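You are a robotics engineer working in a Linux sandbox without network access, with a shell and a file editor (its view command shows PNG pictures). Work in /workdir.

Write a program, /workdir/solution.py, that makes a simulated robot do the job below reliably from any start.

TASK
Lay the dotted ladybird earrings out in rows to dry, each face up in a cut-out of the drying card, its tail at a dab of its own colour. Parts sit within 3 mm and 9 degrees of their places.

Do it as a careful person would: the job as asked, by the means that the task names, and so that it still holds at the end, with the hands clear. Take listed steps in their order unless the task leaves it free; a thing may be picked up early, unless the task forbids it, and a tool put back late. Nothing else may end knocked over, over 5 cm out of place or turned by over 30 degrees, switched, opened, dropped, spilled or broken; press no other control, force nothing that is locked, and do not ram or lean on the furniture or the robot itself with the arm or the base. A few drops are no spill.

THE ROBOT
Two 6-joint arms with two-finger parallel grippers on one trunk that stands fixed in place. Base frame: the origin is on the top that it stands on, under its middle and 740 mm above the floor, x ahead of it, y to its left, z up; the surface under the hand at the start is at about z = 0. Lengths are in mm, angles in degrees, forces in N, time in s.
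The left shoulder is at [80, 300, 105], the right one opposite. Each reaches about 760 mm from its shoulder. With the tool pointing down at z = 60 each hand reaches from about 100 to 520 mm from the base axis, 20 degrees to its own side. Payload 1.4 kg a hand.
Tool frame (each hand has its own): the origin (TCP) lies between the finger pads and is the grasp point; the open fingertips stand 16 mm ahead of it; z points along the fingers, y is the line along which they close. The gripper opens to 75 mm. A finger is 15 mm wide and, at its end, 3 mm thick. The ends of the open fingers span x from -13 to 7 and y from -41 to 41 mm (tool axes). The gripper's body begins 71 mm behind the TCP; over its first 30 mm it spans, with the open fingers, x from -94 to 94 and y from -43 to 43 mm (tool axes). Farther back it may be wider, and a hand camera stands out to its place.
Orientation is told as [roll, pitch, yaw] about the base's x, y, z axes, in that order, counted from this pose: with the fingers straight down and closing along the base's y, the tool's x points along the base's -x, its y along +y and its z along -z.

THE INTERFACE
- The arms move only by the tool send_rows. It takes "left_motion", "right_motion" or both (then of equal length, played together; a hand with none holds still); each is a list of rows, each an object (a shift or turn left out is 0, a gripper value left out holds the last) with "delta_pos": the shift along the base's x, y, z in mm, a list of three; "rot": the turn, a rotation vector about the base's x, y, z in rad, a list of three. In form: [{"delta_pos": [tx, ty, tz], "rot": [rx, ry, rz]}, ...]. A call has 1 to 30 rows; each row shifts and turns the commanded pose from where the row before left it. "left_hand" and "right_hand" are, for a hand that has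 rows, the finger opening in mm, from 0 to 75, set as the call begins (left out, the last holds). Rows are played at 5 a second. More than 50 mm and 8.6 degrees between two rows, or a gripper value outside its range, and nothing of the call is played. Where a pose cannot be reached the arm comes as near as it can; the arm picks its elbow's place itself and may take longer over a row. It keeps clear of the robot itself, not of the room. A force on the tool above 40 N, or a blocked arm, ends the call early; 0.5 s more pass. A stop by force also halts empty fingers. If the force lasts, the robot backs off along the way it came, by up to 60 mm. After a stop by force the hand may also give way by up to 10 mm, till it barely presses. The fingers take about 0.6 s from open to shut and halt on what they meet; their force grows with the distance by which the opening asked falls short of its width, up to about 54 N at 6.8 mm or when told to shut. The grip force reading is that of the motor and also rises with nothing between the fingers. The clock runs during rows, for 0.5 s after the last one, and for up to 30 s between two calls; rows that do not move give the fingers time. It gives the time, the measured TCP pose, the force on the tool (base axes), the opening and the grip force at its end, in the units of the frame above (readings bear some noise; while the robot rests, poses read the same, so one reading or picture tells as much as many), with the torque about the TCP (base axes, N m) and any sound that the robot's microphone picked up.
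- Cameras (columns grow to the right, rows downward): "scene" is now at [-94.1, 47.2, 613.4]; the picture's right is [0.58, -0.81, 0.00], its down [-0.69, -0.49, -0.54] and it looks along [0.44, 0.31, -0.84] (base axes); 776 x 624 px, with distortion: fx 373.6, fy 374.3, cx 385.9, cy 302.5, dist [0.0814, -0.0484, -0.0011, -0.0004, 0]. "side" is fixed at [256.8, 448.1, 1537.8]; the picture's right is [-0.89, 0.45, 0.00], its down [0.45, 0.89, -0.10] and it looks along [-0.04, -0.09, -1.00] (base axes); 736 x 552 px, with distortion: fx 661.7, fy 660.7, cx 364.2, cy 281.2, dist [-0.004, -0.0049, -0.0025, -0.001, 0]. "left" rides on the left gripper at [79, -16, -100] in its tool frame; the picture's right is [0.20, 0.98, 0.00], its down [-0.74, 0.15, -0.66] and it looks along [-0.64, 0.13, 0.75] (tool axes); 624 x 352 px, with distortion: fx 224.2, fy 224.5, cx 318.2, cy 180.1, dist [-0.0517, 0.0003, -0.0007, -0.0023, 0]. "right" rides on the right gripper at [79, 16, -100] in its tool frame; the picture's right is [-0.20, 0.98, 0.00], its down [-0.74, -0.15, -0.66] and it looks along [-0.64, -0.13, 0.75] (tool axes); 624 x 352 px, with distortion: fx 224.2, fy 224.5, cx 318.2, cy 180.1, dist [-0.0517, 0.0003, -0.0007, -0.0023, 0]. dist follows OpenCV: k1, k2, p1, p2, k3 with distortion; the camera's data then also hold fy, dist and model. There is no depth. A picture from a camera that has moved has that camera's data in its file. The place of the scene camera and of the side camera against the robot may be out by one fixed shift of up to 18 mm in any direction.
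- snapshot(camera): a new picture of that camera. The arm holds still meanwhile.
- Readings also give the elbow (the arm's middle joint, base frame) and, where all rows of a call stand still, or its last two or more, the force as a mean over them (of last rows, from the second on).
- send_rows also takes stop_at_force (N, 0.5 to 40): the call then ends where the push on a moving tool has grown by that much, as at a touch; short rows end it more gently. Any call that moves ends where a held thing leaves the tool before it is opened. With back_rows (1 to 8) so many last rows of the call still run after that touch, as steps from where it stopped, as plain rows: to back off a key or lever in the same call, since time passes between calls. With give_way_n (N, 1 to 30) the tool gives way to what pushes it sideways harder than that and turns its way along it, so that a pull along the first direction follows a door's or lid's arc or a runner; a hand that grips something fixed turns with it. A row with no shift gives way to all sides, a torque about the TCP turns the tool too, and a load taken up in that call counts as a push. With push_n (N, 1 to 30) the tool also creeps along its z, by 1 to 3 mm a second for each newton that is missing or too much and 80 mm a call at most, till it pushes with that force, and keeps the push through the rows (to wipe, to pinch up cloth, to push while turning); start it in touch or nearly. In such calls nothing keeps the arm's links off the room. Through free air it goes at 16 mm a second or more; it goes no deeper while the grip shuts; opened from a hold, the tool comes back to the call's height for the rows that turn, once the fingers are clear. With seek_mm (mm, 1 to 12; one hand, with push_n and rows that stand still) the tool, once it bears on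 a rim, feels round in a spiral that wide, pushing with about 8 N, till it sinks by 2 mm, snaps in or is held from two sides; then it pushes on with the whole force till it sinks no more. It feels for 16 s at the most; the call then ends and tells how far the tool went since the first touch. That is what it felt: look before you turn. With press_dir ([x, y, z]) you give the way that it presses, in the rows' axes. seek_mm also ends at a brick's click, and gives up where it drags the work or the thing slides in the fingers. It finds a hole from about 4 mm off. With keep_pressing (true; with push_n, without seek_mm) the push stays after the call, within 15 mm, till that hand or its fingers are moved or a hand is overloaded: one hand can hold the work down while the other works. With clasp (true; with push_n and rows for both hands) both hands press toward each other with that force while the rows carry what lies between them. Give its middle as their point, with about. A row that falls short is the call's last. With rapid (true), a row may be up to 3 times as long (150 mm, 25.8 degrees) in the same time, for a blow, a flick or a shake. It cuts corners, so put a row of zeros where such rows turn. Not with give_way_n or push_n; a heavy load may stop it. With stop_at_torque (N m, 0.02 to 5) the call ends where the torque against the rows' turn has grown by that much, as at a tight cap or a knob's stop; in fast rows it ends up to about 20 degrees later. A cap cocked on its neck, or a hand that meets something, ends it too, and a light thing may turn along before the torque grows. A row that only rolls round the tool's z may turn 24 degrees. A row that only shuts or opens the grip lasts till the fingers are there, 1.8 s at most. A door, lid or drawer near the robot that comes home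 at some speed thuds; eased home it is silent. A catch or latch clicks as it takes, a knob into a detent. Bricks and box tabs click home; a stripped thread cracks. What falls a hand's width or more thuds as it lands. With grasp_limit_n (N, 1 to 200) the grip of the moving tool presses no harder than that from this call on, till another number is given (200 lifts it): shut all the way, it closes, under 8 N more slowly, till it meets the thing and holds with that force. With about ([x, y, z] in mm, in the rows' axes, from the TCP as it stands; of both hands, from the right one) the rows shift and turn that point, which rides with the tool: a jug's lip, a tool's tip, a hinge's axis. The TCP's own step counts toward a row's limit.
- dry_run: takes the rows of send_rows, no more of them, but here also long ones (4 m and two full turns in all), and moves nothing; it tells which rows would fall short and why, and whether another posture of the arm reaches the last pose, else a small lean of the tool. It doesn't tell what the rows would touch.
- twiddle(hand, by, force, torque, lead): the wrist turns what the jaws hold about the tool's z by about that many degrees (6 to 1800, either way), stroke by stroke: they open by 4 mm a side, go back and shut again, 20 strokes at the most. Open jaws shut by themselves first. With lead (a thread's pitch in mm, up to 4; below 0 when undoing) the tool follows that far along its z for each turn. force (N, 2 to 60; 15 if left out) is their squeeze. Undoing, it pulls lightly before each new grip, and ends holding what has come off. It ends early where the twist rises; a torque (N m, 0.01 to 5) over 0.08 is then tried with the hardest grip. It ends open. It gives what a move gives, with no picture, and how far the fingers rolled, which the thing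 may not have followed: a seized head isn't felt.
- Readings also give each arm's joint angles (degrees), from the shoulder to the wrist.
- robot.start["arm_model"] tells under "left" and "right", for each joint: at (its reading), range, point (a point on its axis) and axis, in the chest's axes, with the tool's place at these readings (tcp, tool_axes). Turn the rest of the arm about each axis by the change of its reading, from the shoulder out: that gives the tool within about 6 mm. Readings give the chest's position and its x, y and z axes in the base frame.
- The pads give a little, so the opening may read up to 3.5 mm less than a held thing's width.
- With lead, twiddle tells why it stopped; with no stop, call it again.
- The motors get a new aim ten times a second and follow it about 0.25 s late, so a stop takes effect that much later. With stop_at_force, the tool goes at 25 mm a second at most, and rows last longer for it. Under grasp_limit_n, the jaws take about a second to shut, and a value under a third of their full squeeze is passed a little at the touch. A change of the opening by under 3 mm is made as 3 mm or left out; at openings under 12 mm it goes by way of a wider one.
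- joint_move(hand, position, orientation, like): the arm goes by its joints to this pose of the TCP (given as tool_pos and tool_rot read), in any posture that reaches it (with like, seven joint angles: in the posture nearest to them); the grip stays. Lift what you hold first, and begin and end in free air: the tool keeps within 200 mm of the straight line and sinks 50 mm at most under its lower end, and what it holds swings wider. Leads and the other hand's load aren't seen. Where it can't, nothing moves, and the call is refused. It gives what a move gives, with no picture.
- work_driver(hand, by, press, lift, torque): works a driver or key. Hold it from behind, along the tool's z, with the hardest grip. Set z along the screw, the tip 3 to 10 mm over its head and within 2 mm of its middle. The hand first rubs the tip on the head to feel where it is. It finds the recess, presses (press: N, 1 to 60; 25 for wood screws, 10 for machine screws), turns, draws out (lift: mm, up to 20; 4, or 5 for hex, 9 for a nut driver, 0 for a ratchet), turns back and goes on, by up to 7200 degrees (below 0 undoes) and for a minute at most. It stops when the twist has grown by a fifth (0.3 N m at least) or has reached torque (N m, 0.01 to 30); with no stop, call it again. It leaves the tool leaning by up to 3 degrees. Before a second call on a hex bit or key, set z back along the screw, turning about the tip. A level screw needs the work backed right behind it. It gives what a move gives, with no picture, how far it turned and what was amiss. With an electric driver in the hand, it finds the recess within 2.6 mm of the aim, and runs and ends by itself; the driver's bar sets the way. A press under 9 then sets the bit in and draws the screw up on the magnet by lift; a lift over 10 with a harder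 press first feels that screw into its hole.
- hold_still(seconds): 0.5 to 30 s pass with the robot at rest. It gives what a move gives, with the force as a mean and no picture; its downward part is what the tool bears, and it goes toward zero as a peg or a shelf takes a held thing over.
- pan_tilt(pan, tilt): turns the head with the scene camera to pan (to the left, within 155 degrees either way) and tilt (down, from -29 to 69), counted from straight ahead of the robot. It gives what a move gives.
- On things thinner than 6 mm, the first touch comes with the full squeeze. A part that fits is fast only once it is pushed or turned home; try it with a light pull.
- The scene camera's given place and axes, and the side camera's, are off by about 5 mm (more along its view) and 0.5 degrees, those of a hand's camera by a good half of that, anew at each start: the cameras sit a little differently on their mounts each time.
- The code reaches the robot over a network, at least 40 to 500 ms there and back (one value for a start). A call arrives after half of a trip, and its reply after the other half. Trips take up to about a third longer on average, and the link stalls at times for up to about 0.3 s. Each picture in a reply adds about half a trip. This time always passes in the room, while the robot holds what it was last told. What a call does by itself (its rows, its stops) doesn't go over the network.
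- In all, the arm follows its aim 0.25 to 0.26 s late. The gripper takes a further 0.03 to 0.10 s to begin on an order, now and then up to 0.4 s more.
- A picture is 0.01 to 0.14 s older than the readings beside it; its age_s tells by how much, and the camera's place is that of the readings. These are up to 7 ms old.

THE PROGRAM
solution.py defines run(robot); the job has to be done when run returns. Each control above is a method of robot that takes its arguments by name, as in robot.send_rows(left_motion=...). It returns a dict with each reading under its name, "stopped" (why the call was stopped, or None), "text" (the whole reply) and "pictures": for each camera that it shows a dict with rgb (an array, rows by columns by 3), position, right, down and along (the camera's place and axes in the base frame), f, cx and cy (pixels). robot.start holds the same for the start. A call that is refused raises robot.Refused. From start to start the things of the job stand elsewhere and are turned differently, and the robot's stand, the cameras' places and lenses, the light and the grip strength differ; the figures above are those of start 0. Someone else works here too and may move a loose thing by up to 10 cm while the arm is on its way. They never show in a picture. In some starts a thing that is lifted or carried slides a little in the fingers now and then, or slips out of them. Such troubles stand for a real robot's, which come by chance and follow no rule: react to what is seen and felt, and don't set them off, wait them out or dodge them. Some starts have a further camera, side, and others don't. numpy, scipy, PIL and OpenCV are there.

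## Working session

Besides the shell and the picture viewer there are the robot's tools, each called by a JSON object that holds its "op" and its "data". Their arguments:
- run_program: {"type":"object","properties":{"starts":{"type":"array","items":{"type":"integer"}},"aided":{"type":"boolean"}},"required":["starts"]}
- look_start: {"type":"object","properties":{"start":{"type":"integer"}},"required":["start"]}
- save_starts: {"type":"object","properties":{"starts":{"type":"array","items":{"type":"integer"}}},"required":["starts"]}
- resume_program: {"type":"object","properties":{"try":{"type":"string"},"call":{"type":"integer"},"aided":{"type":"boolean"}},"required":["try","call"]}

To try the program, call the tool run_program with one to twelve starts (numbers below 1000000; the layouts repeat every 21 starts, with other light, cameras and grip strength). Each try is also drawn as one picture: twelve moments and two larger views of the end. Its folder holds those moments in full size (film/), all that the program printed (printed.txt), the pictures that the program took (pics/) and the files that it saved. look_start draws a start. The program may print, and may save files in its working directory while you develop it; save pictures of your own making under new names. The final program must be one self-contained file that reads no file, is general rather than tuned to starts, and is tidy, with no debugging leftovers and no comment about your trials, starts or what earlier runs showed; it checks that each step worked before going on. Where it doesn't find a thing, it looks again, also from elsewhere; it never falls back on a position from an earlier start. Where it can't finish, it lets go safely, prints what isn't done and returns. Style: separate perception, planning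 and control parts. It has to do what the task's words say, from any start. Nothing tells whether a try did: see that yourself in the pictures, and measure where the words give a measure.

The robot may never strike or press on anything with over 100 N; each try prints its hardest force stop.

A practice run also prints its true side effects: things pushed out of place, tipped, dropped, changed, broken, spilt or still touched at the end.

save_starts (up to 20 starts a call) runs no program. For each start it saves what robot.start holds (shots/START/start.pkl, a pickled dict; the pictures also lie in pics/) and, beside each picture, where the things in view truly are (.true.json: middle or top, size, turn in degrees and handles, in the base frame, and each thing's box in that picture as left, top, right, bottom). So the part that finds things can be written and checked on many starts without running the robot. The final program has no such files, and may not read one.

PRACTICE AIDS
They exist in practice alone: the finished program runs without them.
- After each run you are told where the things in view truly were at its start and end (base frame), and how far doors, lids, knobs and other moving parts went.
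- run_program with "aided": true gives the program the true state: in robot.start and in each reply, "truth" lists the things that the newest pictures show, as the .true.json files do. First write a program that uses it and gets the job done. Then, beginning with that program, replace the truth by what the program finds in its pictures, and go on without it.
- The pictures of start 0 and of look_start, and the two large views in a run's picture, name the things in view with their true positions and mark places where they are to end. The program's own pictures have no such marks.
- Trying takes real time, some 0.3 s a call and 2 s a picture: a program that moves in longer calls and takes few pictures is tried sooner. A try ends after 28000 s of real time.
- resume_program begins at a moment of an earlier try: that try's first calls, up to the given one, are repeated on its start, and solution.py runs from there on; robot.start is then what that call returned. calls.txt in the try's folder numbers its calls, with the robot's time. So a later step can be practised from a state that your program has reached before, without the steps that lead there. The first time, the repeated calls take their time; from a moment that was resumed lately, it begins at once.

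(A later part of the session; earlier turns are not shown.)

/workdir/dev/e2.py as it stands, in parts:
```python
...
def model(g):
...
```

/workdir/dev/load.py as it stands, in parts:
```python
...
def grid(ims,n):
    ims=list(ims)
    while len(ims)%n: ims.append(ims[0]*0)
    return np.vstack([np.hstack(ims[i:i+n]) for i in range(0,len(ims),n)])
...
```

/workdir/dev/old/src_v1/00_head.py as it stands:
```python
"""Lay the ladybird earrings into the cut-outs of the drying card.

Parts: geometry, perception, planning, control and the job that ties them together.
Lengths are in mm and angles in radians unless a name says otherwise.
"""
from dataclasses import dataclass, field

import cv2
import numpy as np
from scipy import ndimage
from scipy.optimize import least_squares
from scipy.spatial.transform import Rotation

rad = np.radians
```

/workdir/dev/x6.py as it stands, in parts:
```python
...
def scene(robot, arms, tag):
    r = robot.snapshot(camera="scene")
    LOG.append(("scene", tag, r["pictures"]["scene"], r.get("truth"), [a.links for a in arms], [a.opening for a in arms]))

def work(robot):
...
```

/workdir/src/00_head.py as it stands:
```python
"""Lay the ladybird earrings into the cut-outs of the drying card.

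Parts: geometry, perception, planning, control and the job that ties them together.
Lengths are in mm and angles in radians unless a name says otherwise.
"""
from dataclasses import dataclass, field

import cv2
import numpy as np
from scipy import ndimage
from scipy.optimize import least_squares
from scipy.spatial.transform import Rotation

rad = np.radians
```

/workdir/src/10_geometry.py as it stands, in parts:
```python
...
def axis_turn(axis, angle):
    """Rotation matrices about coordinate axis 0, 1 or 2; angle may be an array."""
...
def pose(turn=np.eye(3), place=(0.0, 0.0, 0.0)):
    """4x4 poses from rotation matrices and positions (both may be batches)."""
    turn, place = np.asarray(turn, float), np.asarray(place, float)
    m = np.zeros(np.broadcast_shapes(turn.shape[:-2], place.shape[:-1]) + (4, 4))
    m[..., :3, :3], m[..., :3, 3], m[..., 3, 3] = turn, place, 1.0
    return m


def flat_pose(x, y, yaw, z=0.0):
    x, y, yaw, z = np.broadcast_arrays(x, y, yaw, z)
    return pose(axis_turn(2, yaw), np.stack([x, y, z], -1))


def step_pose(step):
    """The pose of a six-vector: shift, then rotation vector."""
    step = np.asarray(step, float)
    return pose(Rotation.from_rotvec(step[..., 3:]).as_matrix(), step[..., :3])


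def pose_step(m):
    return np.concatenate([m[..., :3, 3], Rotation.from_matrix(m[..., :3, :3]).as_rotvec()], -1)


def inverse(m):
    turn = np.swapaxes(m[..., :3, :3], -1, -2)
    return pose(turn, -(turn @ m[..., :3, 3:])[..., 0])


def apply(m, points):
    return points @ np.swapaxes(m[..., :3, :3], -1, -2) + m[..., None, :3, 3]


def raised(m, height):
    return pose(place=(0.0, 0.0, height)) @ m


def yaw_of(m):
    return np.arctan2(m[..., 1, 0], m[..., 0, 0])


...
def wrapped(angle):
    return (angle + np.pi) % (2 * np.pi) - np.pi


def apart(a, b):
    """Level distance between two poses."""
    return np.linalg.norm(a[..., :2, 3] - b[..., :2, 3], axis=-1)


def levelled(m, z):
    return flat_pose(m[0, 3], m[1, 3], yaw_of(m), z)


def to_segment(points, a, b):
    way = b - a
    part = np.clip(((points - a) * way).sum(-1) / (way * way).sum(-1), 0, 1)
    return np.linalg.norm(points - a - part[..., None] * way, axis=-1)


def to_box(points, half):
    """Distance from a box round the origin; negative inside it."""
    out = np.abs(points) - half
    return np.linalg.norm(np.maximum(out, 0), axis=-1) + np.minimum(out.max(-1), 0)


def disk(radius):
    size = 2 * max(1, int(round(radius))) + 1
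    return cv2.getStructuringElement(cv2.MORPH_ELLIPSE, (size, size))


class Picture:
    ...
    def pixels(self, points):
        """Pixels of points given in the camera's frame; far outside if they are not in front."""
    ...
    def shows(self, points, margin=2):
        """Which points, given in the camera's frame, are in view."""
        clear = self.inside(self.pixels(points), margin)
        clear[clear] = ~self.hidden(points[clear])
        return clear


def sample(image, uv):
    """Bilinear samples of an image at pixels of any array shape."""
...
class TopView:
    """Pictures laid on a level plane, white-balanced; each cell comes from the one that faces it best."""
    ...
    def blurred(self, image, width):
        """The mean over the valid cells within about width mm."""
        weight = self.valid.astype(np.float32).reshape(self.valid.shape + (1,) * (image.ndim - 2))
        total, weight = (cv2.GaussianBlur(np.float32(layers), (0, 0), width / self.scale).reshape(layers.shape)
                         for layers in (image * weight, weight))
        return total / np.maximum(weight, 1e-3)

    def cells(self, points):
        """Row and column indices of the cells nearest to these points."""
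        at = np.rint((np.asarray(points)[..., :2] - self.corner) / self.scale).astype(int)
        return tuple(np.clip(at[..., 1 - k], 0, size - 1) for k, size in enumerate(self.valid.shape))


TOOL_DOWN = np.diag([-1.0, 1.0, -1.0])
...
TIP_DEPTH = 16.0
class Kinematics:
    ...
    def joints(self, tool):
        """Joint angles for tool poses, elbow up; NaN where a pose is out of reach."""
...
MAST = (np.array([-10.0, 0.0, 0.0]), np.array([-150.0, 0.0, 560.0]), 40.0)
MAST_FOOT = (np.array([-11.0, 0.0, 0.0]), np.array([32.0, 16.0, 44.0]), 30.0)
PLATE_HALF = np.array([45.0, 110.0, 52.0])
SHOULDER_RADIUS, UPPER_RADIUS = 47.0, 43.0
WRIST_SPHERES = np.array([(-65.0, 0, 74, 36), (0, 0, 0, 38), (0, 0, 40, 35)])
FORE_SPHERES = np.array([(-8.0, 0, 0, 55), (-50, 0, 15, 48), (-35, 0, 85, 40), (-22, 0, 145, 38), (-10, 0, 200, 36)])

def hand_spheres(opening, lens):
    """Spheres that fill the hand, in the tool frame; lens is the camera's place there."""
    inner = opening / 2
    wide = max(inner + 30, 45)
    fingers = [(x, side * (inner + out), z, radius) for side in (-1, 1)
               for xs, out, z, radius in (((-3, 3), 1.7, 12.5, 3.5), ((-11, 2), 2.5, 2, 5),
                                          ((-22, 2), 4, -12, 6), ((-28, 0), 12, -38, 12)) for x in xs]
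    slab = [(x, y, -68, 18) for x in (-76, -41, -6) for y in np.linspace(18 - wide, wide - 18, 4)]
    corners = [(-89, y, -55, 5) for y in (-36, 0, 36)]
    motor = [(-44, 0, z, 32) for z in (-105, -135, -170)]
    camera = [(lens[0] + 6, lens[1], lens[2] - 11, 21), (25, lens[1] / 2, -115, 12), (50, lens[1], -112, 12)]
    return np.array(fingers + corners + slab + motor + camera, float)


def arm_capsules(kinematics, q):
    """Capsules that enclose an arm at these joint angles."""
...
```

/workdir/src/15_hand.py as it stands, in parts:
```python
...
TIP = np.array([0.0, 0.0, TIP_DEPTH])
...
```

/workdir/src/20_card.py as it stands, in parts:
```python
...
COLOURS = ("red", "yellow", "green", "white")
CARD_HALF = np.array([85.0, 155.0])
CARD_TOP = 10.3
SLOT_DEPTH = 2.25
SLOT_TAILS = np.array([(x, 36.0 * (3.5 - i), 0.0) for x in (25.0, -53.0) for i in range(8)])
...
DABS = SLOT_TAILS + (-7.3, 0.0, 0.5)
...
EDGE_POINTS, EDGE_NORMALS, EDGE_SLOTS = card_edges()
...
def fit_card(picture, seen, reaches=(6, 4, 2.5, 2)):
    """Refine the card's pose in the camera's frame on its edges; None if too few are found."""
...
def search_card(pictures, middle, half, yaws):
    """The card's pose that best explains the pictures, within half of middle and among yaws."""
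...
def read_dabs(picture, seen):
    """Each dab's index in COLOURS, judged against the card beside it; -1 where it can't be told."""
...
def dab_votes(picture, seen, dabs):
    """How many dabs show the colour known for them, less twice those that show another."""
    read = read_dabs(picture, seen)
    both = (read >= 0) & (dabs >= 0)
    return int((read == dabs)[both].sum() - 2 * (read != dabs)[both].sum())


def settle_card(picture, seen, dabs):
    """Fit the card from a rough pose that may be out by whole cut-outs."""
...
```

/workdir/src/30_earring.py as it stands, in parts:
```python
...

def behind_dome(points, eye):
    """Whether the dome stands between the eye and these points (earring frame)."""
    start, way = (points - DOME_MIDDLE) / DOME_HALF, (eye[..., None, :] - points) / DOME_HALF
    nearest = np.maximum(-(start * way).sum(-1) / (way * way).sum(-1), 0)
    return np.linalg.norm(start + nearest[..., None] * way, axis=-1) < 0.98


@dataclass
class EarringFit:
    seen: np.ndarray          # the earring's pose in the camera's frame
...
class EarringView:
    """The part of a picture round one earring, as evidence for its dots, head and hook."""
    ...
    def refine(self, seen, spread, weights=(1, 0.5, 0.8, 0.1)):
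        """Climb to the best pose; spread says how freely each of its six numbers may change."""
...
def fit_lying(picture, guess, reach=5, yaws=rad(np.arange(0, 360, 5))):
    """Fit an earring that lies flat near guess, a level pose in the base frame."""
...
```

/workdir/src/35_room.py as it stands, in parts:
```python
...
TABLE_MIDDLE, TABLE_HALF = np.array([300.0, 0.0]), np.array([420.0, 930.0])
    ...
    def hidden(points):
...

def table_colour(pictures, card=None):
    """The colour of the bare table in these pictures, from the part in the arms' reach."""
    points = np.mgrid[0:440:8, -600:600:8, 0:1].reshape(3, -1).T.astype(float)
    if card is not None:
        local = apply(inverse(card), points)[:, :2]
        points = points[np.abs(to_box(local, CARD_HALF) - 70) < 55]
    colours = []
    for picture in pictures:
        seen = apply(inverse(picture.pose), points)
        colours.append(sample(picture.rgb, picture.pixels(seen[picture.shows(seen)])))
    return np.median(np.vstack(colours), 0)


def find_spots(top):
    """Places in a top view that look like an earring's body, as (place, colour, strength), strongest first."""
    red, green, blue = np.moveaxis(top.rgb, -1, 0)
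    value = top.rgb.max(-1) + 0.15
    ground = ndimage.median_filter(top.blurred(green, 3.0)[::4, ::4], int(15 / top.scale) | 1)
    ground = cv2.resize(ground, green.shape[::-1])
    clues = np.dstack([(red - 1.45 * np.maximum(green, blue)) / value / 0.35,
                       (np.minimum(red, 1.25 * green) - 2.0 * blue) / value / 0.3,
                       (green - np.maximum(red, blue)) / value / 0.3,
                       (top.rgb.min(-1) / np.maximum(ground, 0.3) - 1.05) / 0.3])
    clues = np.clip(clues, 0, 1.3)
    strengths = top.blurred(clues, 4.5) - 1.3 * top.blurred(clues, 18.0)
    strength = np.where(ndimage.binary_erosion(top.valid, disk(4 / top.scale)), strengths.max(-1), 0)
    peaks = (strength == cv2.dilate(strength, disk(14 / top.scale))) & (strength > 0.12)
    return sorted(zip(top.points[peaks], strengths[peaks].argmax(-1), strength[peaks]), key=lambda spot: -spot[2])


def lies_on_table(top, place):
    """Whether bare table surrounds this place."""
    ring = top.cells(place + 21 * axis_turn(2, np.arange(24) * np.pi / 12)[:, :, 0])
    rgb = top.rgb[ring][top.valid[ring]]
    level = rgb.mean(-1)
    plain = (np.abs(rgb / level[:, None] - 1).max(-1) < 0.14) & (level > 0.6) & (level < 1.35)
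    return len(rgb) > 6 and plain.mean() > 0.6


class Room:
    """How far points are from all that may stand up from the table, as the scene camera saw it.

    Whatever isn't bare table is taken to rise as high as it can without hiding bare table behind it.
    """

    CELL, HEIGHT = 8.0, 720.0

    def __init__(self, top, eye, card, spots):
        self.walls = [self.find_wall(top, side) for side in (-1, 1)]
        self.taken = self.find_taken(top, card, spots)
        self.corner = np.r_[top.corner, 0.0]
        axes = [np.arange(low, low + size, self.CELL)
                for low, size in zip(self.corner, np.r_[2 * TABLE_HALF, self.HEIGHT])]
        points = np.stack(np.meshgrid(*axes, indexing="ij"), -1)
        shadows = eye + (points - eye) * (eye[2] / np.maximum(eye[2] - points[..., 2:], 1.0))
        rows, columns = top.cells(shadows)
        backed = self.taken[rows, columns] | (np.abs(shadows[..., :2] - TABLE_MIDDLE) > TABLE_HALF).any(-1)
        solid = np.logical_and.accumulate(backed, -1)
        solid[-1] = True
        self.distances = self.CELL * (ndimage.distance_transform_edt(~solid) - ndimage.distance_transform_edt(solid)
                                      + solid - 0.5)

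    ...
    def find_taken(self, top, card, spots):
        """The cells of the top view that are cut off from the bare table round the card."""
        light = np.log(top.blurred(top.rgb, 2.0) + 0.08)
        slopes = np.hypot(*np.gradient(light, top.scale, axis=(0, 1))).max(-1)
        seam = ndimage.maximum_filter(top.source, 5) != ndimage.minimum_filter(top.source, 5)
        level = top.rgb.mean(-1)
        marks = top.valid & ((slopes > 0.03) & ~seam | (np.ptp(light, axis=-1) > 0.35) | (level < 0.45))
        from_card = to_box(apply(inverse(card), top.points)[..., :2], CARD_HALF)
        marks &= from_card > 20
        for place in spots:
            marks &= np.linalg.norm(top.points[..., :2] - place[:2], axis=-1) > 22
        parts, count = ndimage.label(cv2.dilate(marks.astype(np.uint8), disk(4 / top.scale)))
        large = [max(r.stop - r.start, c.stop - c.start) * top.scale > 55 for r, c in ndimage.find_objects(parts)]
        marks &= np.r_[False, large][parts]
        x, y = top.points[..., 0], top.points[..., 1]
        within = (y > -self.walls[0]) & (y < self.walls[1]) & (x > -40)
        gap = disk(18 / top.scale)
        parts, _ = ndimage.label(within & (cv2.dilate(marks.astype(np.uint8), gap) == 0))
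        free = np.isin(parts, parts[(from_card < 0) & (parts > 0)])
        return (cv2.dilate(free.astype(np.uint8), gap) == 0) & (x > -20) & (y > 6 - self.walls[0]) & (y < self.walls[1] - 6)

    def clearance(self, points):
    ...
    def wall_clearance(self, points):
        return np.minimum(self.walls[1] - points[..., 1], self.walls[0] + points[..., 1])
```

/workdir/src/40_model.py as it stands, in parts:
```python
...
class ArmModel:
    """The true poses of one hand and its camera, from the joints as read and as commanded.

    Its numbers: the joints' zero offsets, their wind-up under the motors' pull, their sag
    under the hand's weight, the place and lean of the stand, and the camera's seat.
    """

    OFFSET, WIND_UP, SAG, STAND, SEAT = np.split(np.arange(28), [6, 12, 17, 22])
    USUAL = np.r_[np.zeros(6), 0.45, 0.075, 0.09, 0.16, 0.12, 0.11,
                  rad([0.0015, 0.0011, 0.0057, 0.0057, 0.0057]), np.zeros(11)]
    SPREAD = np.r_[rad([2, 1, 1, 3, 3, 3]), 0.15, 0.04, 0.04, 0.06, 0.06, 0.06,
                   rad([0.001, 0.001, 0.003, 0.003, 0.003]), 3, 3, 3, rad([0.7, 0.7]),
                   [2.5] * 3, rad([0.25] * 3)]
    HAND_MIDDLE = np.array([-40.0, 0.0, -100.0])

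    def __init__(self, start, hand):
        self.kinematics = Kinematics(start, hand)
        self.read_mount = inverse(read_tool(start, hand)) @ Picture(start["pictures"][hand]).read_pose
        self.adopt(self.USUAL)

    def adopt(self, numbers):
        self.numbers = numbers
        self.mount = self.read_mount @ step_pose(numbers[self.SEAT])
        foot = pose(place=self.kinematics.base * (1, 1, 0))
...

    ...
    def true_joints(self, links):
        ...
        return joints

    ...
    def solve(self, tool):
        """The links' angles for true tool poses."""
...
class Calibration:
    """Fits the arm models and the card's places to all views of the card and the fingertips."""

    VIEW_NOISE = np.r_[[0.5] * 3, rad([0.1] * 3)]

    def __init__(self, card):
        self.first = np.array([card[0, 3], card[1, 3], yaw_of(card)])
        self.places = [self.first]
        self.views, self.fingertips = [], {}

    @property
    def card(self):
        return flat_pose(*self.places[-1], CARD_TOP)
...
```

View /workdir/dev/a.png

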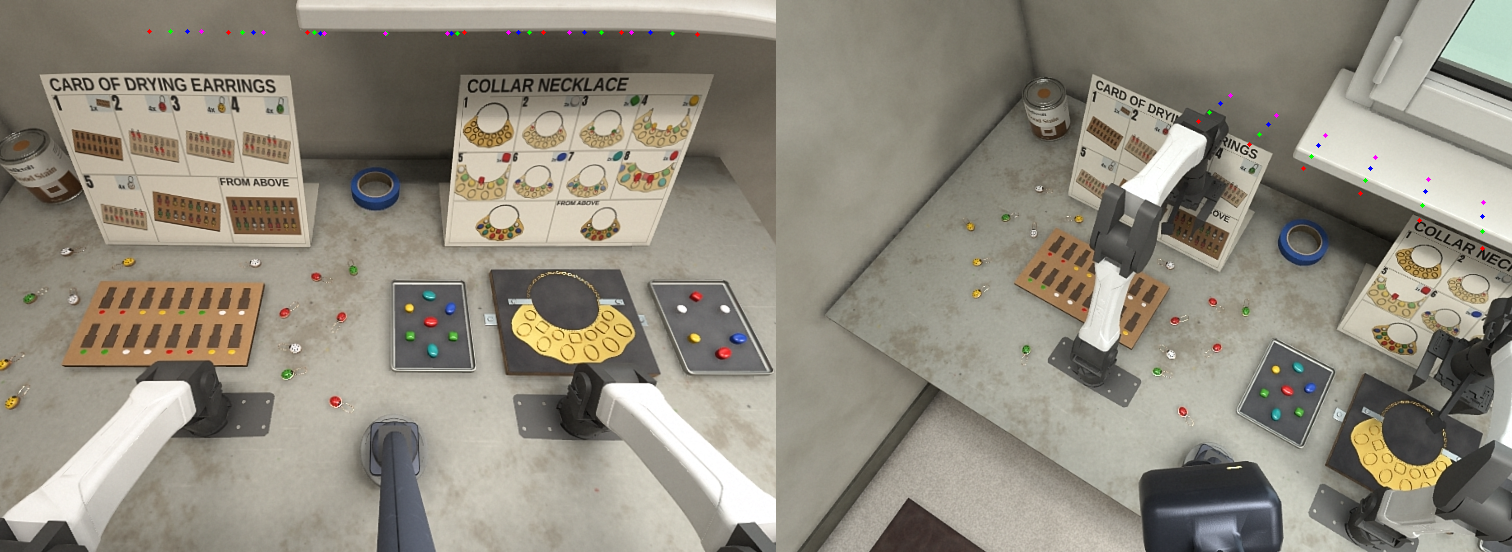

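```bash
cd /workdir; python3 - <<'E'
s=open('src/35_room.py').read()
a=s.index('def table_colour(');b=s.index('def find_spots')
s=s[:a]+'''def table_colour(picture, card=None):
    """The colour of the bare table in a picture, beside the card if that is known; None if none shows."""
    points = np.mgrid[0:440:10, -800:800:10, 0:1].reshape(3, -1).T.astype(float)
    if card is not None:
        points = points[to_box(apply(inverse(card), points)[:, :2], CARD_HALF) > 15]
    seen = apply(inverse(picture.pose), points)
    seen = seen[picture.shows(seen)]
    seen = seen[np.argsort(np.linalg.norm(seen, axis=1))[:max(400, len(seen) // 2)]]
    return np.median(sample(picture.rgb, picture.pixels(seen)), 0) if len(seen) > 30 else None


'''+s[b:]
a=s.index('def find_spots');b=s.index('class Room')
s=s[:a]+'''def find_spots(top):
    """Places in a top view that look like an earring's body, with their colours, the clearest first."""
    red, green, blue = np.moveaxis(top.rgb, -1, 0)
    value = top.rgb.max(-1) + 0.15
    light = top.blurred(top.rgb.min(-1), 3.5)
    ring = disk(19 / top.scale) - np.pad(disk(19 / top.scale - 1), 1)
    ground = ndimage.percentile_filter(top.blurred(green, 2.0), 88, footprint=ring)
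    clues = np.clip(np.dstack([(red - 1.45 * np.maximum(green, blue)) / value / 0.35,
                               (np.minimum(red, 1.25 * green) - 2.0 * blue) / value / 0.3,
                               (green - np.maximum(red, blue)) / value / 0.3]), 0, 1.3)
    strengths = np.dstack([top.blurred(clues, 4.5) - 1.3 * top.blurred(clues, 18.0),
                           2.5 * (light / np.maximum(ground, 0.5) - 1)])
    strength = np.where(ndimage.binary_erosion(top.valid, disk(4 / top.scale)), strengths.max(-1), 0)
    peaks = (strength == cv2.dilate(strength, disk(14 / top.scale))) & (strength > 0.12)
    order = np.argsort(-strength[peaks])
    return list(zip(top.points[peaks][order], strengths[peaks].argmax(-1)[order]))


def lies_on_table(top, place):
    """Whether bare table surrounds this place."""
    ring = top.cells(place + 21 * axis_turn(2, np.arange(24) * np.pi / 12)[:, :, 0])
    rgb = top.rgb[ring][top.valid[ring]]
    level = rgb.mean(-1) + 1e-3
    plain = (np.abs(rgb / level[:, None] - 1).max(-1) < 0.14) & (level > 0.55) & (level < 1.4)
    return len(rgb) > 6 and plain.mean() > 0.65


'''+s[b:]
s=s.replace('''    Whatever isn't bare table is taken to rise as high as it can without hiding bare table behind it.
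    """

    CELL, HEIGHT = 8.0, 720.0
''','''    Whatever isn't bare table is taken to rise as high as it can without hiding bare table behind it.
    Overhangs can't be told from one viewpoint, so the far upper part of the room counts as taken.
    """

    CELL, HEIGHT = 8.0, 720.0
    OVERHANG = (450.0, 350.0)
''')
s=s.replace('''        self.taken = self.find_taken(top, card, spots)
''','''        self.top, self.taken = top, self.find_taken(top, card, spots)
''')
s=s.replace('''        solid[-1] = True
''','''        solid |= (points[..., ::2] > self.OVERHANG).all(-1)
''')
s=s.replace('''        within = (y > -self.walls[0])''','''        marks |= ~top.valid & (x > 260)
        within = (y > -self.walls[0])''')
s=s.replace('''        return (cv2.dilate(free.astype(np.uint8), gap) == 0) & (x > -20) & (y > 6 - self.walls[0]) & (y < self.walls[1] - 6)
''','''        return (cv2.dilate(free.astype(np.uint8), gap) == 0) & within
''')
s+='''
    def is_table(self, points):
        return ~self.taken[self.top.cells(points)] & (self.wall_clearance(points) > 10) & (points[..., 0] > -90)
'''
open('src/35_room.py','w').write(s)

s=open('src/40_model.py').read()
s=s[:s.index('@dataclass\nclass CardView')].rstrip()+'''

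    def calibrate(self, views, card, fingertips=None):
        """Fit the numbers to views of the card, each (read, command, the card as seen), and to the
        fingertips as seen; returns the root mean square miss of each view, in noise units."""
        read, command, seen = (np.array(part) for part in zip(*views))

        def misses():
            told = card @ inverse(self.mount @ seen)
            return pose_step(inverse(self.tool(self.links(read, command))) @ told) / self.VIEW_NOISE

        def residuals(x):
            self.adopt(self.USUAL + self.SPREAD * x)
            tips = [] if fingertips is None else (apply(self.mount, fingertips[None])[0] - TIP) / 0.25
            return np.r_[x, tips, misses().ravel()]

        residuals(least_squares(residuals, (self.numbers - self.USUAL) / self.SPREAD,
                                loss="soft_l1", f_scale=2.0, max_nfev=20, ftol=1e-3).x)
        return np.sqrt(np.mean(misses() ** 2, 1))
'''
s=s.replace("3, 3, 3, rad([0.7, 0.7])","14, 14, 3, rad([0.7, 0.7])")
s=s.replace("    HAND_MIDDLE =","    VIEW_NOISE = np.r_[[0.5] * 3, rad([0.1] * 3)]\n    HAND_MIDDLE =")
s=s.replace('''    under the hand's weight, the place and lean of the stand, and the camera's seat.
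''','''    under the hand's weight, the place and lean of the stand, and the camera's seat.
    "True" means true to the table as the scene camera shows it.
''')
open('src/40_model.py','w').write(s)

s=open('src/30_earring.py').read()
s=s.replace('''def behind_dome(points, eye):
    """Whether the dome stands between the eye and these points (earring frame)."""''','''def behind_dome(points, eye, size=0.98):
    """Whether the dome stands between the eye and these points (earring frame)."""''').replace("axis=-1) < 0.98","axis=-1) < size")
s=s.replace('''@dataclass
class EarringFit''','''def with_domes(picture, poses):
    """The picture, with what lies behind earrings at these poses counted as hidden."""
    frames = [inverse(m) @ picture.pose for m in poses]
    covered = copy(picture)
    covered.hidden = lambda points: np.any(
        [picture.hidden(points)] + [behind_dome(apply(m, points), m[:3, 3], 1.2) for m in frames], 0)
    return covered


@dataclass
class EarringFit''')
open('src/30_earring.py','w').write(s)
s=open('src/00_head.py').read()
s=s.replace("from dataclasses import dataclass, field","from copy import copy\nfrom dataclasses import dataclass")
open('src/00_head.py','w').write(s)
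E
cat > src/45_scene.py <<'E'


# ======================================================================================
# Perception: what is known of the scene
# ======================================================================================

SEATS = pose(place=SLOT_TAILS + (12.15, 0.0, -SLOT_DEPTH))


@dataclass(eq=False)
class Earring:
    """An earring that isn't seated yet."""
    place: np.ndarray
    colour: int
    checked: bool = False     # whether a hand's camera has shown how it lies
    handled: int = 0


class Scene:
    """The card, the earrings and the room, kept up to date from pictures."""

    def __init__(self):
        self.card = self.room = self.unseen = None
        self.lift = 0.0                       # how far the scene camera sits above its given place
        self.votes = np.zeros((len(DABS), len(COLOURS)))
        self.filled = np.zeros(len(DABS), bool)
        self.loose, self.false_spots = [], []

    @property
    def dabs(self):
        return np.where(self.votes.any(1), self.votes.argmax(1), -1)

    @property
    def seated(self):
        return self.card @ SEATS[self.filled]

    def open_slots(self, colour):
        return np.flatnonzero((self.dabs == colour) & ~self.filled)

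    def from_card(self, points):
        return to_box(apply(inverse(self.card), np.atleast_2d(points))[..., :2], CARD_HALF)

    def resting(self, m):
        """The level pose on the table or on the card below this pose."""
        return levelled(m, CARD_TOP if self.from_card(m[:3, 3])[0] < 0 else 0.0)

    def others(self, earring=None):
        """The poses of all known earrings but this one."""
        return np.array([other.place for other in self.loose if other is not earring]
                        + list(self.seated)).reshape(-1, 4, 4)

    def count_dabs(self, picture, seen):
        read = read_dabs(picture, seen)
        shown = np.flatnonzero((read >= 0) & ~self.filled)
        self.votes[shown, read[shown]] += 1

    def survey(self, pictures, extra=()):
        """Take in scene pictures of the whole table; extra ones serve only to find earrings.

        Returns whether the card was found.
        """
        rough = search_card(pictures, (280.0, 0.0), (220.0, 620.0), rad(np.arange(0, 360, 4)))
        fits = [(fit_card(picture, inverse(picture.pose) @ rough), picture) for picture in pictures]
        fit, picture = max(fits, key=lambda entry: entry[0].count if entry[0] else 0)
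        if fit is None or fit.count < 120:
            return False
        if self.card is None:
            self.lift = CARD_TOP - (picture.pose @ fit.seen)[2, 3]
            for each in [*pictures, *extra]:
                each.pose = raised(each.read_pose, self.lift)
        card = levelled(picture.pose @ fit.seen, CARD_TOP)
        if self.card is None or not same_place(card, self.card):
            self.card = card
        self.count_dabs(picture, fit.seen)
        tops = [TopView(group, TABLE_MIDDLE, TABLE_HALF, 2.5, 3.0) for group in (pictures, extra) if group]
        spots = [spot for top in tops for spot in find_spots(top) if lies_on_table(top, spot[0])]
        eye = np.mean([each.pose[:3, 3] for each in pictures], 0)
        self.room = Room(tops[0], eye, self.card, [place for place, _ in spots])
        self.unseen = ~np.any([ndimage.binary_erosion(top.valid, iterations=4) for top in tops], 0)
        self.add_spots(spots)
        return True

    def add_spots(self, spots):
        """List the spots on the table that no known earring accounts for."""
        for place, colour in spots:
            here = flat_pose(*place[:2], 0.0)
            listed = np.array([*self.others(), *self.false_spots]).reshape(-1, 4, 4)
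            if self.room.is_table(place) and self.from_card(place)[0] > 4 and np.all(apart(listed, here) > 20):
                self.loose.append(Earring(here, int(colour)))

    def trusted(self, picture, fit):
        return (fit is not None and fit.count > 70 and fit.share > 0.5
                and dab_votes(picture, fit.seen, self.dabs) >= 2)

    def track_card(self, picture, held=None):
        """The card's pose as a hand's picture shows it near its last place; None if it isn't there."""
        picture = with_domes(picture, [*self.seated] + ([] if held is None else [held]))
        seen = inverse(picture.pose) @ self.card
        fit = fit_card(picture, seen, (8, 6, 4, 2.5, 2))
        if not self.trusted(picture, fit):
            fit = settle_card(picture, seen, self.dabs)
            if not self.trusted(picture, fit):
                return None
        self.card = levelled(picture.pose @ fit.seen, CARD_TOP)
        return picture.pose @ fit.seen

    def find_earring(self, picture, earring):
        """The fit of this earring at or near its last place in a hand's picture, or None."""
        top = TopView([picture], earring.place[:2, 3], (130.0, 130.0), 2.0, earring.place[2, 3] + 5)
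        spots = [(place, colour) for place, colour in find_spots(top)
                 if np.linalg.norm(apply(self.card, DABS)[:, :2] - place[:2], axis=1).min() > 6]
        guesses = [(flat_pose(*place[:2], 0.0), colour) for place, colour in spots]
        guesses = [guess for guess, colour in guesses
                   if (colour == earring.colour or apart(guess, earring.place) < 20)
                   and np.all(apart(self.others(earring), guess) > 14)]
        guesses.sort(key=lambda guess: apart(guess, earring.place))
        for guess in guesses[:3] + [earring.place]:
            fit = fit_lying(picture, self.resting(guess), 6)
            if fit and fit.sure and np.all(apart(self.others(earring), picture.pose @ fit.seen) > 10):
                return fit
        return None

    def scan(self, picture, place):
        """List the spots that a hand's picture shows round a place, and note that part as seen."""
        top = TopView([picture], place[:2], (150.0, 150.0), 2.0, 3.0)
        self.add_spots([spot for spot in find_spots(top) if lies_on_table(top, spot[0])])
        clear = ndimage.binary_erosion(top.valid, iterations=6)
        near = np.linalg.norm(top.points - picture.pose[:3, 3], axis=-1) < 380
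        self.unseen[self.room.top.cells(top.points[clear & near])] = False


def same_place(a, b):
    return apart(a, b) < 8 and abs(wrapped(yaw_of(a) - yaw_of(b))) < rad(2.5)


def seat_miss(picture, card, slot):
    """How far the earring in a cut-out is from its seat, in units of the play it has; None if there is none."""
    seat = card @ SEATS[slot]
    fit = fit_lying(picture, seat, 5, rad(np.arange(-15, 16, 5)))
    if fit is None or not fit.sure:
        return None
    miss = pose_step(inverse(seat) @ picture.pose @ fit.seen)[[0, 1, 5]]
    return np.abs(miss / (1.6, 1.4, rad(5))).max()


def fit_held(picture, mount, held):
    """Refine a held earring's pose in the tool frame; None if it doesn't show there."""
    seen = inverse(mount) @ held
    fit = EarringView(picture, seen).refine(seen, (3, 1, 0, 0, 0, rad(8)))
    return mount @ fit.seen if fit.dots > 0.3 else None
E
cat > src/50_plan.py <<'E'


# ======================================================================================
# Planning
# ======================================================================================

WIDE_OPEN, OPEN, RELEASE = 75.0, 30.0, 26.0
HOVER, DROP = 36.0, SLOT_DEPTH + 2.0
HOME, UPRIGHT, PARK = rad(np.array([(0, -20, 110, 82, 0, 0), (0, -36, 88, 10, 0, 0), (0, -50, 58, 10, 0, 0)]))
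BARRED = 1000.0               # the cost from which a posture may not be used


def grasp_pose(turn, pitch):
    """The tool in an earring's frame, with the lowest part of the fingertips beside the body's middle."""
    turn, pitch = np.broadcast_arrays(turn, pitch)
    axes = axis_turn(2, turn) @ axis_turn(1, pitch) @ TOOL_DOWN
    along = -4.5 * np.clip(pitch / rad(15), -1, 1)
    anchor = TIP + along[..., None] * (1, 0, 0)
    height = (6.2 - np.abs(along)) * np.abs(np.sin(pitch))
    return pose(axes, height[..., None] * (0, 0, 1) - (axes @ anchor[..., None])[..., 0])


def grasp_choices():
    """All grasps across the body, what each costs to pick with, and what more to seat with."""
    end, skew, pitch = (grid.ravel() for grid in np.meshgrid(
        (0, 180), (0, 13, -13, 26, -26, 39, -39), (0, 10, -10, 20, -20, 29, -29)))
    picking = (skew / 22) ** 2 + (pitch / 20) ** 2 + np.abs(skew * pitch) / 600
    seating = (skew / 16) ** 2 + (np.minimum(pitch, 0) / 13) ** 2 + (np.maximum(pitch, 0) / 30) ** 2
    return grasp_pose(rad(end + skew), rad(pitch)), picking, seating


GRASPS, PICK_COSTS, SEAT_COSTS = grasp_choices()
EARRING_SPHERES = np.array([(-1.5, 0, 0, 10), (2.5, 0, 0, 10), (18, 0, -3, 6), (27, 0, -3, 6)], float)


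def nearness(clearance, least, ample, scale):
    """A cost that starts below the ample clearance and bars what is below the least."""
    return (np.maximum(ample - clearance, 0) / scale) ** 2 + BARRED * (clearance < least)


@dataclass
class Transfer:
    """One pick and one put: into a cut-out, or onto the table for a better grasp."""
    arm: object
    grasp: np.ndarray
    cost: float
    slot: int = None
    spot: np.ndarray = None


class Planner:
    """Chooses postures and paths that keep clear of the robot, the room and the work."""

    RELAY_COST, SWITCH_COST = 5.0, 3.0

    def __init__(self, scene, arms):
        self.scene, self.arms = scene, arms
        self.rng = np.random.default_rng(0)
        self.failures = []                    # (arm, links) of postures at which something went wrong

    @staticmethod
    def bulk(arm, joints, opening):
        """Centres and radii of the spheres that fill hand, wrist and forearm, in that order."""
        _, fore, wrist, tool = arm.kinematics.frames(joints)
        parts = ((tool, hand_spheres(opening, arm.model.mount[:3, 3])), (wrist, WRIST_SPHERES), (fore, FORE_SPHERES))
        return (np.concatenate([apply(frame, spheres[:, :3]) for frame, spheres in parts], -2),
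                np.concatenate([spheres[:, 3] for _, spheres in parts]))

    def robot_clearance(self, arm, links, opening):
        """How near the arm comes to itself, the stands, the mast and the other, parked arm."""
        centres, radii = self.bulk(arm, links, opening)
        upper, fore, _, _ = arm.kinematics.frames(links)
        shoulder, elbow = upper[:, None, :3, 3], fore[:, None, :3, 3]
        hand = centres[:, :1 - len(FORE_SPHERES) - len(WRIST_SPHERES)]
        own = np.minimum(to_segment(hand, shoulder, elbow) - UPPER_RADIUS,
                         np.linalg.norm(hand - shoulder, axis=-1) - SHOULDER_RADIUS) - radii[:hand.shape[1]]
        other = next(each for each in self.arms if each is not arm).kinematics
        gaps = [to_segment(centres, a, b) - radius for a, b, radius in [MAST, *arm_capsules(other, PARK)[:4]]]
        gaps += [to_box(centres - each.kinematics.base * (1, 1, 0), PLATE_HALF) for each in self.arms]
        gaps.append(to_box(centres - MAST_FOOT[0], MAST_FOOT[1]) - MAST_FOOT[2])
        return np.minimum(own.min(-1), (np.min(gaps, 0) - radii).min(-1))

    def work_clearance(self, centres, radii, spare):
        """How near the hand comes to the card, the earrings but the spare one, and the table."""
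        bottoms = centres[..., 2] - radii
        clearance = bottoms[:, FINGERTIP_SPHERES:].min(-1) - 4
        poses, spheres = np.nonzero(bottoms < 26)
        points = centres[poses, spheres]
        gaps = to_box(apply(inverse(self.scene.card), points) + (0, 0, 20), np.r_[CARD_HALF, 20])
        gaps[(spheres < FINGERTIP_SPHERES) & (gaps > -2.5 + radii[spheres]) & (points[:, 2] > CARD_TOP)] = np.inf
        lumps = apply(self.scene.others(spare), EARRING_SPHERES[:, :3])
        for lump, radius in zip(np.moveaxis(lumps, 1, 0), EARRING_SPHERES[:, 3]):
            gaps = np.minimum(gaps, cdist(points, lump).min(-1, initial=np.inf) - radius)
        np.minimum.at(clearance, poses, gaps - radii[spheres])
        return clearance

    def risk(self, arm, links, opening=OPEN, spare=None):
        """A cost for how near these postures come to the joints' ends and to obstacles."""
        slack = arm.kinematics.slack(links)
        risks, usable = np.full(slack.shape, np.inf), slack > rad(1.5)
        links = links[usable]
        centres, radii = self.bulk(arm, arm.model.true_joints(links), opening)
        centres = apply(arm.model.stand, centres)
        doubt = 0.0 if arm.calibrated else 25.0
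        room = self.scene.room
        risks[usable] = (nearness(np.degrees(slack[usable]), 4, 10, 3)
                         + nearness(self.robot_clearance(arm, links, opening), -2, 22, 6)
                         + nearness((room.wall_clearance(centres) - radii).min(-1) - doubt, 2, 35, 7)
                         + nearness((room.clearance(centres) - radii).min(-1) - doubt, -np.inf, 30, 9)
                         + nearness(self.work_clearance(centres, radii, spare), -np.inf, 5, 1.5))
        for failed_arm, failed in self.failures:
            if failed_arm is arm:
                risks[usable] += 12 * np.exp(-((links - failed) ** 2).sum(-1) / rad(14) ** 2)
        return risks

    def grasp_risk(self, arm, tools, spare):
        """The risk of coming down to these tool poses from above."""
        links = arm.model.solve(np.array([tools, raised(tools, HOVER)]))
        reach = np.linalg.norm(tools[..., :2, 3] - arm.kinematics.base[:2], axis=-1)
        return self.risk(arm, links, OPEN, spare).max(0) + (reach / 400) ** 4

    def switch_cost(self, arm):
        return self.SWITCH_COST * (arm.parked + (not arm.calibrated))

    def transfer(self, earring):
        """The best next transfer that takes this earring toward a cut-out of its colour, or None."""
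        slots = self.scene.open_slots(earring.colour)
        seats = raised(self.scene.card @ SEATS[slots], DROP)[:, None] @ GRASPS
        picks = [self.grasp_risk(arm, earring.place @ GRASPS, earring) + PICK_COSTS + self.switch_cost(arm)
                 for arm in self.arms]
        puts = [self.grasp_risk(arm, seats, earring) + SEAT_COSTS for arm in self.arms]
        options = []
        if earring.place[2, 3] == 0:
            for arm, pick, put in zip(self.arms, picks, puts):
                slot, grasp = np.unravel_index(np.argmin(pick + put), put.shape)
                options.append(Transfer(arm, GRASPS[grasp], (pick + put)[slot, grasp], slot=slots[slot]))
        relay_cost = self.RELAY_COST * (1 + earring.handled)
        if all(option.cost > np.min(picks) + np.min(puts) + relay_cost for option in options):
            options += self.relays(earring, picks, [put.min(0) + PICK_COSTS for put in puts], relay_cost)
        return min((option for option in options if option.cost < BARRED), key=lambda o: o.cost, default=None)

    def relays(self, earring, picks, puts, relay_cost):
        """For each arm, the best way to lay the earring where it can be taken for its cut-out."""
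        spots = self.free_spots(earring, 40)
        carry = (apart(spots, earring.place) + apart(spots, self.scene.card)) / 400

        def costs(arm, grasp_costs):
            best = np.argsort(grasp_costs)[:4]
            best = best[grasp_costs[best] < BARRED]
            table = np.full((len(spots), len(GRASPS)), np.inf)
            table[:, best] = self.grasp_risk(arm, spots[:, None] @ GRASPS[best], earring) + grasp_costs[best]
            return table

        onward = [costs(arm, put).min(1) for arm, put in zip(self.arms, puts)]
        options = []
        for arm, pick in zip(self.arms, picks):
            rest = np.min([cost + self.SWITCH_COST * (other is not arm) for other, cost in zip(self.arms, onward)], 0)
            total = costs(arm, pick) + (rest + carry + relay_cost)[:, None]
            if total.size:
                spot, grasp = np.unravel_index(total.argmin(), total.shape)
                options.append(Transfer(arm, GRASPS[grasp], total[spot, grasp], spot=spots[spot]))
        return options

    def free_spots(self, earring, count):
        """Poses on roomy parts of the table, spread out from near the earring, in all turns."""
        points = np.mgrid[120:500:20, -700:700:20, 0:1].reshape(3, -1).T.astype(float)
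        room = np.min([self.scene.from_card(points), self.scene.room.clearance(points) - 15,
                       self.scene.room.wall_clearance(points) - 40,
                       cdist(points, self.scene.others(earring)[:, :3, 3]).min(1, initial=np.inf) - 15]
                      + [to_box(points - arm.kinematics.base * (1, 1, 0), PLATE_HALF) for arm in self.arms], 0)
        points = points[room > min(50, np.percentile(room, 97))]
        ends = np.array([earring.place[:3, 3], self.scene.card[:3, 3]])
        chosen = []
        for point in points[np.argsort(cdist(points, ends) @ (1.0, 0.7))]:
            if len(chosen) < count and all(np.linalg.norm(point - other) > 50 for other in chosen):
                chosen.append(point)
        x, y, _ = np.array(chosen).T[..., None]
        return flat_pose(x, y, rad(np.arange(0, 360, 24))).reshape(-1, 4, 4)

    def resting_spot(self, arm, earring, held):
        """The best place nearby to put a held earring down."""
        spots = self.free_spots(earring, 25)
        costs = self.grasp_risk(arm, spots @ inverse(held), earring) + apart(spots, arm.tool) / 100
        return spots[costs.argmin()]

    def view(self, place, heights):
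        """The best arm and tool pose to look at a place from one of these heights; None if there is none."""
        turn, pitch, height = (grid.ravel() for grid in np.meshgrid(
            rad(np.arange(0, 360, 20)), rad([-30, -15, 0, 15, 30]), heights))
        tools = flat_pose(*place[:2], 0.0, place[2] + height) @ grasp_pose(turn, pitch)
        options = []
        for arm in self.arms:
            links = arm.model.solve(tools)
            costs = (self.risk(arm, links) + ((pitch - rad(8)) / rad(22)) ** 2 + (height - heights[0]) / 25
                     + 0.5 * np.nan_to_num(np.abs(links - (HOME if arm.parked else arm.links)).max(1))
                     + np.linalg.norm(place[:2] - arm.kinematics.base[:2]) / 100 + self.switch_cost(arm))
            options.append((costs.min(), arm, tools[costs.argmin()]))
        cost, arm, tool = min(options, key=lambda option: option[0])
        return (arm, tool) if cost < BARRED else None

    def card_views(self, arm, count):
        """Safe tool poses, as unlike as can be, from which the hand's camera sees the card well."""
        size, card = 3000, self.scene.card
        turns = axis_turn(2, self.rng.uniform(-np.pi, np.pi, size))
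        leans = step_pose(np.c_[np.zeros((size, 3)), self.rng.uniform(-1, 1, (size, 2)) * rad(22), np.zeros(size)])
        places = card[:3, 3] + np.c_[self.rng.normal(0, 110, (size, 2)), self.rng.uniform(70, 125, size)]
        tools = pose(turns, places) @ leans @ pose(TOOL_DOWN)
        links = arm.model.solve(tools)
        edges = apply(inverse(tools @ arm.model.mount) @ card, EDGE_POINTS[::8])
        shown = (np.abs(edges[..., :2]) < edges[..., 2:] * (1.3, 0.72)).all(-1)
        sight = (shown * np.minimum(220 / np.linalg.norm(edges, axis=-1), 1) ** 2).mean(1)
        costs = self.risk(arm, links, WIDE_OPEN) + 12 * np.maximum(0.6 - sight, 0)
        pool = np.argsort(costs)[:max(4 * count, int((costs < 1).sum()))]
        pool = pool[costs[pool] < BARRED]
        chosen = list(pool[:1])
        while 0 < len(chosen) < count:
            chosen.append(pool[cdist(links[pool], links[chosen]).min(1).argmax()])
        return tools[sorted(chosen, key=lambda index: links[index, 5])]

    @staticmethod
    def lane(kinematics, corners, parts):
        """Link angles at parts of each leg between corners, with the fingertips' height changing evenly."""
        def tip_height(tools):
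            return (tools @ np.r_[TIP, 1])[..., 2]

        heights = tip_height(kinematics.tool(corners))
        links = corners[..., :-1, None, :] + parts[:, None] * np.diff(corners, axis=-2)[..., None, :]
        wanted = heights[..., :-1, None] + parts * np.diff(heights)[..., None]
        tools = kinematics.tool(links)
        tools[..., 2, 3] += wanted - tip_height(tools)
        return kinematics.joints(tools).reshape(corners.shape[:-2] + (-1, 6))

    def route(self, arm, goal, opening, carrying=False):
        """Link angles, one a row, along a clear way to the goal links; None if none is found."""
        kinematics, start = arm.kinematics, arm.links
        ends = self.risk(arm, np.array([start, goal]), opening)
        parts = np.arange(1, 11) / 10
        allowed = np.interp(np.arange(1, 31), (0, 6, 24, 30), (min(ends[0], 2 * BARRED), 0, 0, ends[1]))

        def judge(vias):
            corners = np.concatenate([np.tile(start, (len(vias), 1, 1)), vias, np.tile(goal, (len(vias), 1, 1))], 1)
            paths = self.lane(kinematics, corners, parts)
            risks = self.risk(arm, paths, opening)
            excess = np.maximum(risks - allowed, 0).max(1)
            length = np.linalg.norm(np.diff(corners, axis=1) * (2, 2, 2, 1, 1, 0.7), axis=-1).sum(1)
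            height = np.nan_to_num(kinematics.tool(paths)[..., 2, 3].mean(1))
            return corners, excess, excess + 2 * risks.mean(1) + length + carrying * height / 30

        mean = self.lane(kinematics, np.array([start, goal]), np.array([1, 2]) / 3)
        mean = np.where(np.isnan(mean), HOME, mean)
        corners, excess, cost = (part[0] for part in judge(mean[None]))
        spread = np.tile(rad([12, 20, 20, 20, 20, 35]), (2, 1))
        for _ in range(7):
            if excess < 1:
                break
            noise = 0.7 * (self.rng.normal(size=(70, 2, 6)) + self.rng.normal(size=(70, 1, 6)))
            vias = np.clip(mean + spread * noise, kinematics.low + rad(8), kinematics.high - rad(8))
            tools = kinematics.tool(vias)
            tools[..., 2, 3] = np.clip(tools[..., 2, 3], HOVER + TIP_DEPTH + CARD_TOP, 220)
            vias = np.where(np.isnan(kinematics.joints(tools)), vias, kinematics.joints(tools))
            all_corners, excesses, costs = judge(vias)
            order = np.argsort(costs)
            if costs[order[0]] < cost:
                corners, excess, cost = all_corners[order[0]], excesses[order[0]], costs[order[0]]
            if cost < BARRED:
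                mean, spread = corners[1:3], 0.65 * spread
        if not excess < BARRED / 2:
            return None
        return self.evenly(kinematics, np.vstack([start, self.lane(kinematics, corners, np.arange(1, 41) / 40)]))

    @staticmethod
    def evenly(kinematics, path):
        """A dense path thinned out to one posture a row, slower toward its ends."""
        tools = kinematics.tool(path)
        steps = pose_step(inverse(tools[:-1]) @ tools[1:])
        rows = np.max([np.linalg.norm(steps[:, :3], axis=1) / 34, np.linalg.norm(steps[:, 3:], axis=1) / rad(6.5),
                       np.abs(np.diff(path, axis=0)).max(1) / rad(6.5)], 0)
        along = np.r_[0, np.cumsum(rows + 1e-6)]
        inner = np.linspace(0, along[-1], int(along[-1]) + 2)
        stops = np.r_[0.4 * inner[1], inner[1:-1], along[-1] - 0.4 * inner[1], along[-1]]
        return np.stack([np.interp(stops, along, joint) for joint in path.T], -1)
E
python3 - <<'E'
s=open('/workdir/src/00_head.py').read()
s=s.replace("from scipy.spatial.transform","from scipy.spatial.distance import cdist\nfrom scipy.spatial.transform")
open('/workdir/src/00_head.py','w').write(s)
s=open('/workdir/src/10_geometry.py').read()
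s=s.replace('''    fingers = [(x, side * (inner + out), z, radius) for side in (-1, 1)
               for xs, out, z, radius in (((-3, 3), 1.7, 12.5, 3.5), ((-11, 2), 2.5, 2, 5),
                                          ((-22, 2), 4, -12, 6), ((-28, 0), 12, -38, 12)) for x in xs]''','''    fingers = [(x, side * (inner + out), z, radius)
               for xs, out, z, radius in (((-4, 4), 1.7, 13.5, 2.5), ((-12, 2), 2.5, 2, 4),
                                          ((-22, 2), 4, -12, 6), ((-28, 0), 12, -38, 12))
               for x in xs for side in (-1, 1)]''')
s=s.replace("FORE_SPHERES = np","FINGERTIP_SPHERES = 8          # so many of the hand's spheres, the first, may rest on the table\nFORE_SPHERES = np")
open('/workdir/src/10_geometry.py','w').write(s)
E
```

```text
(no output)
```

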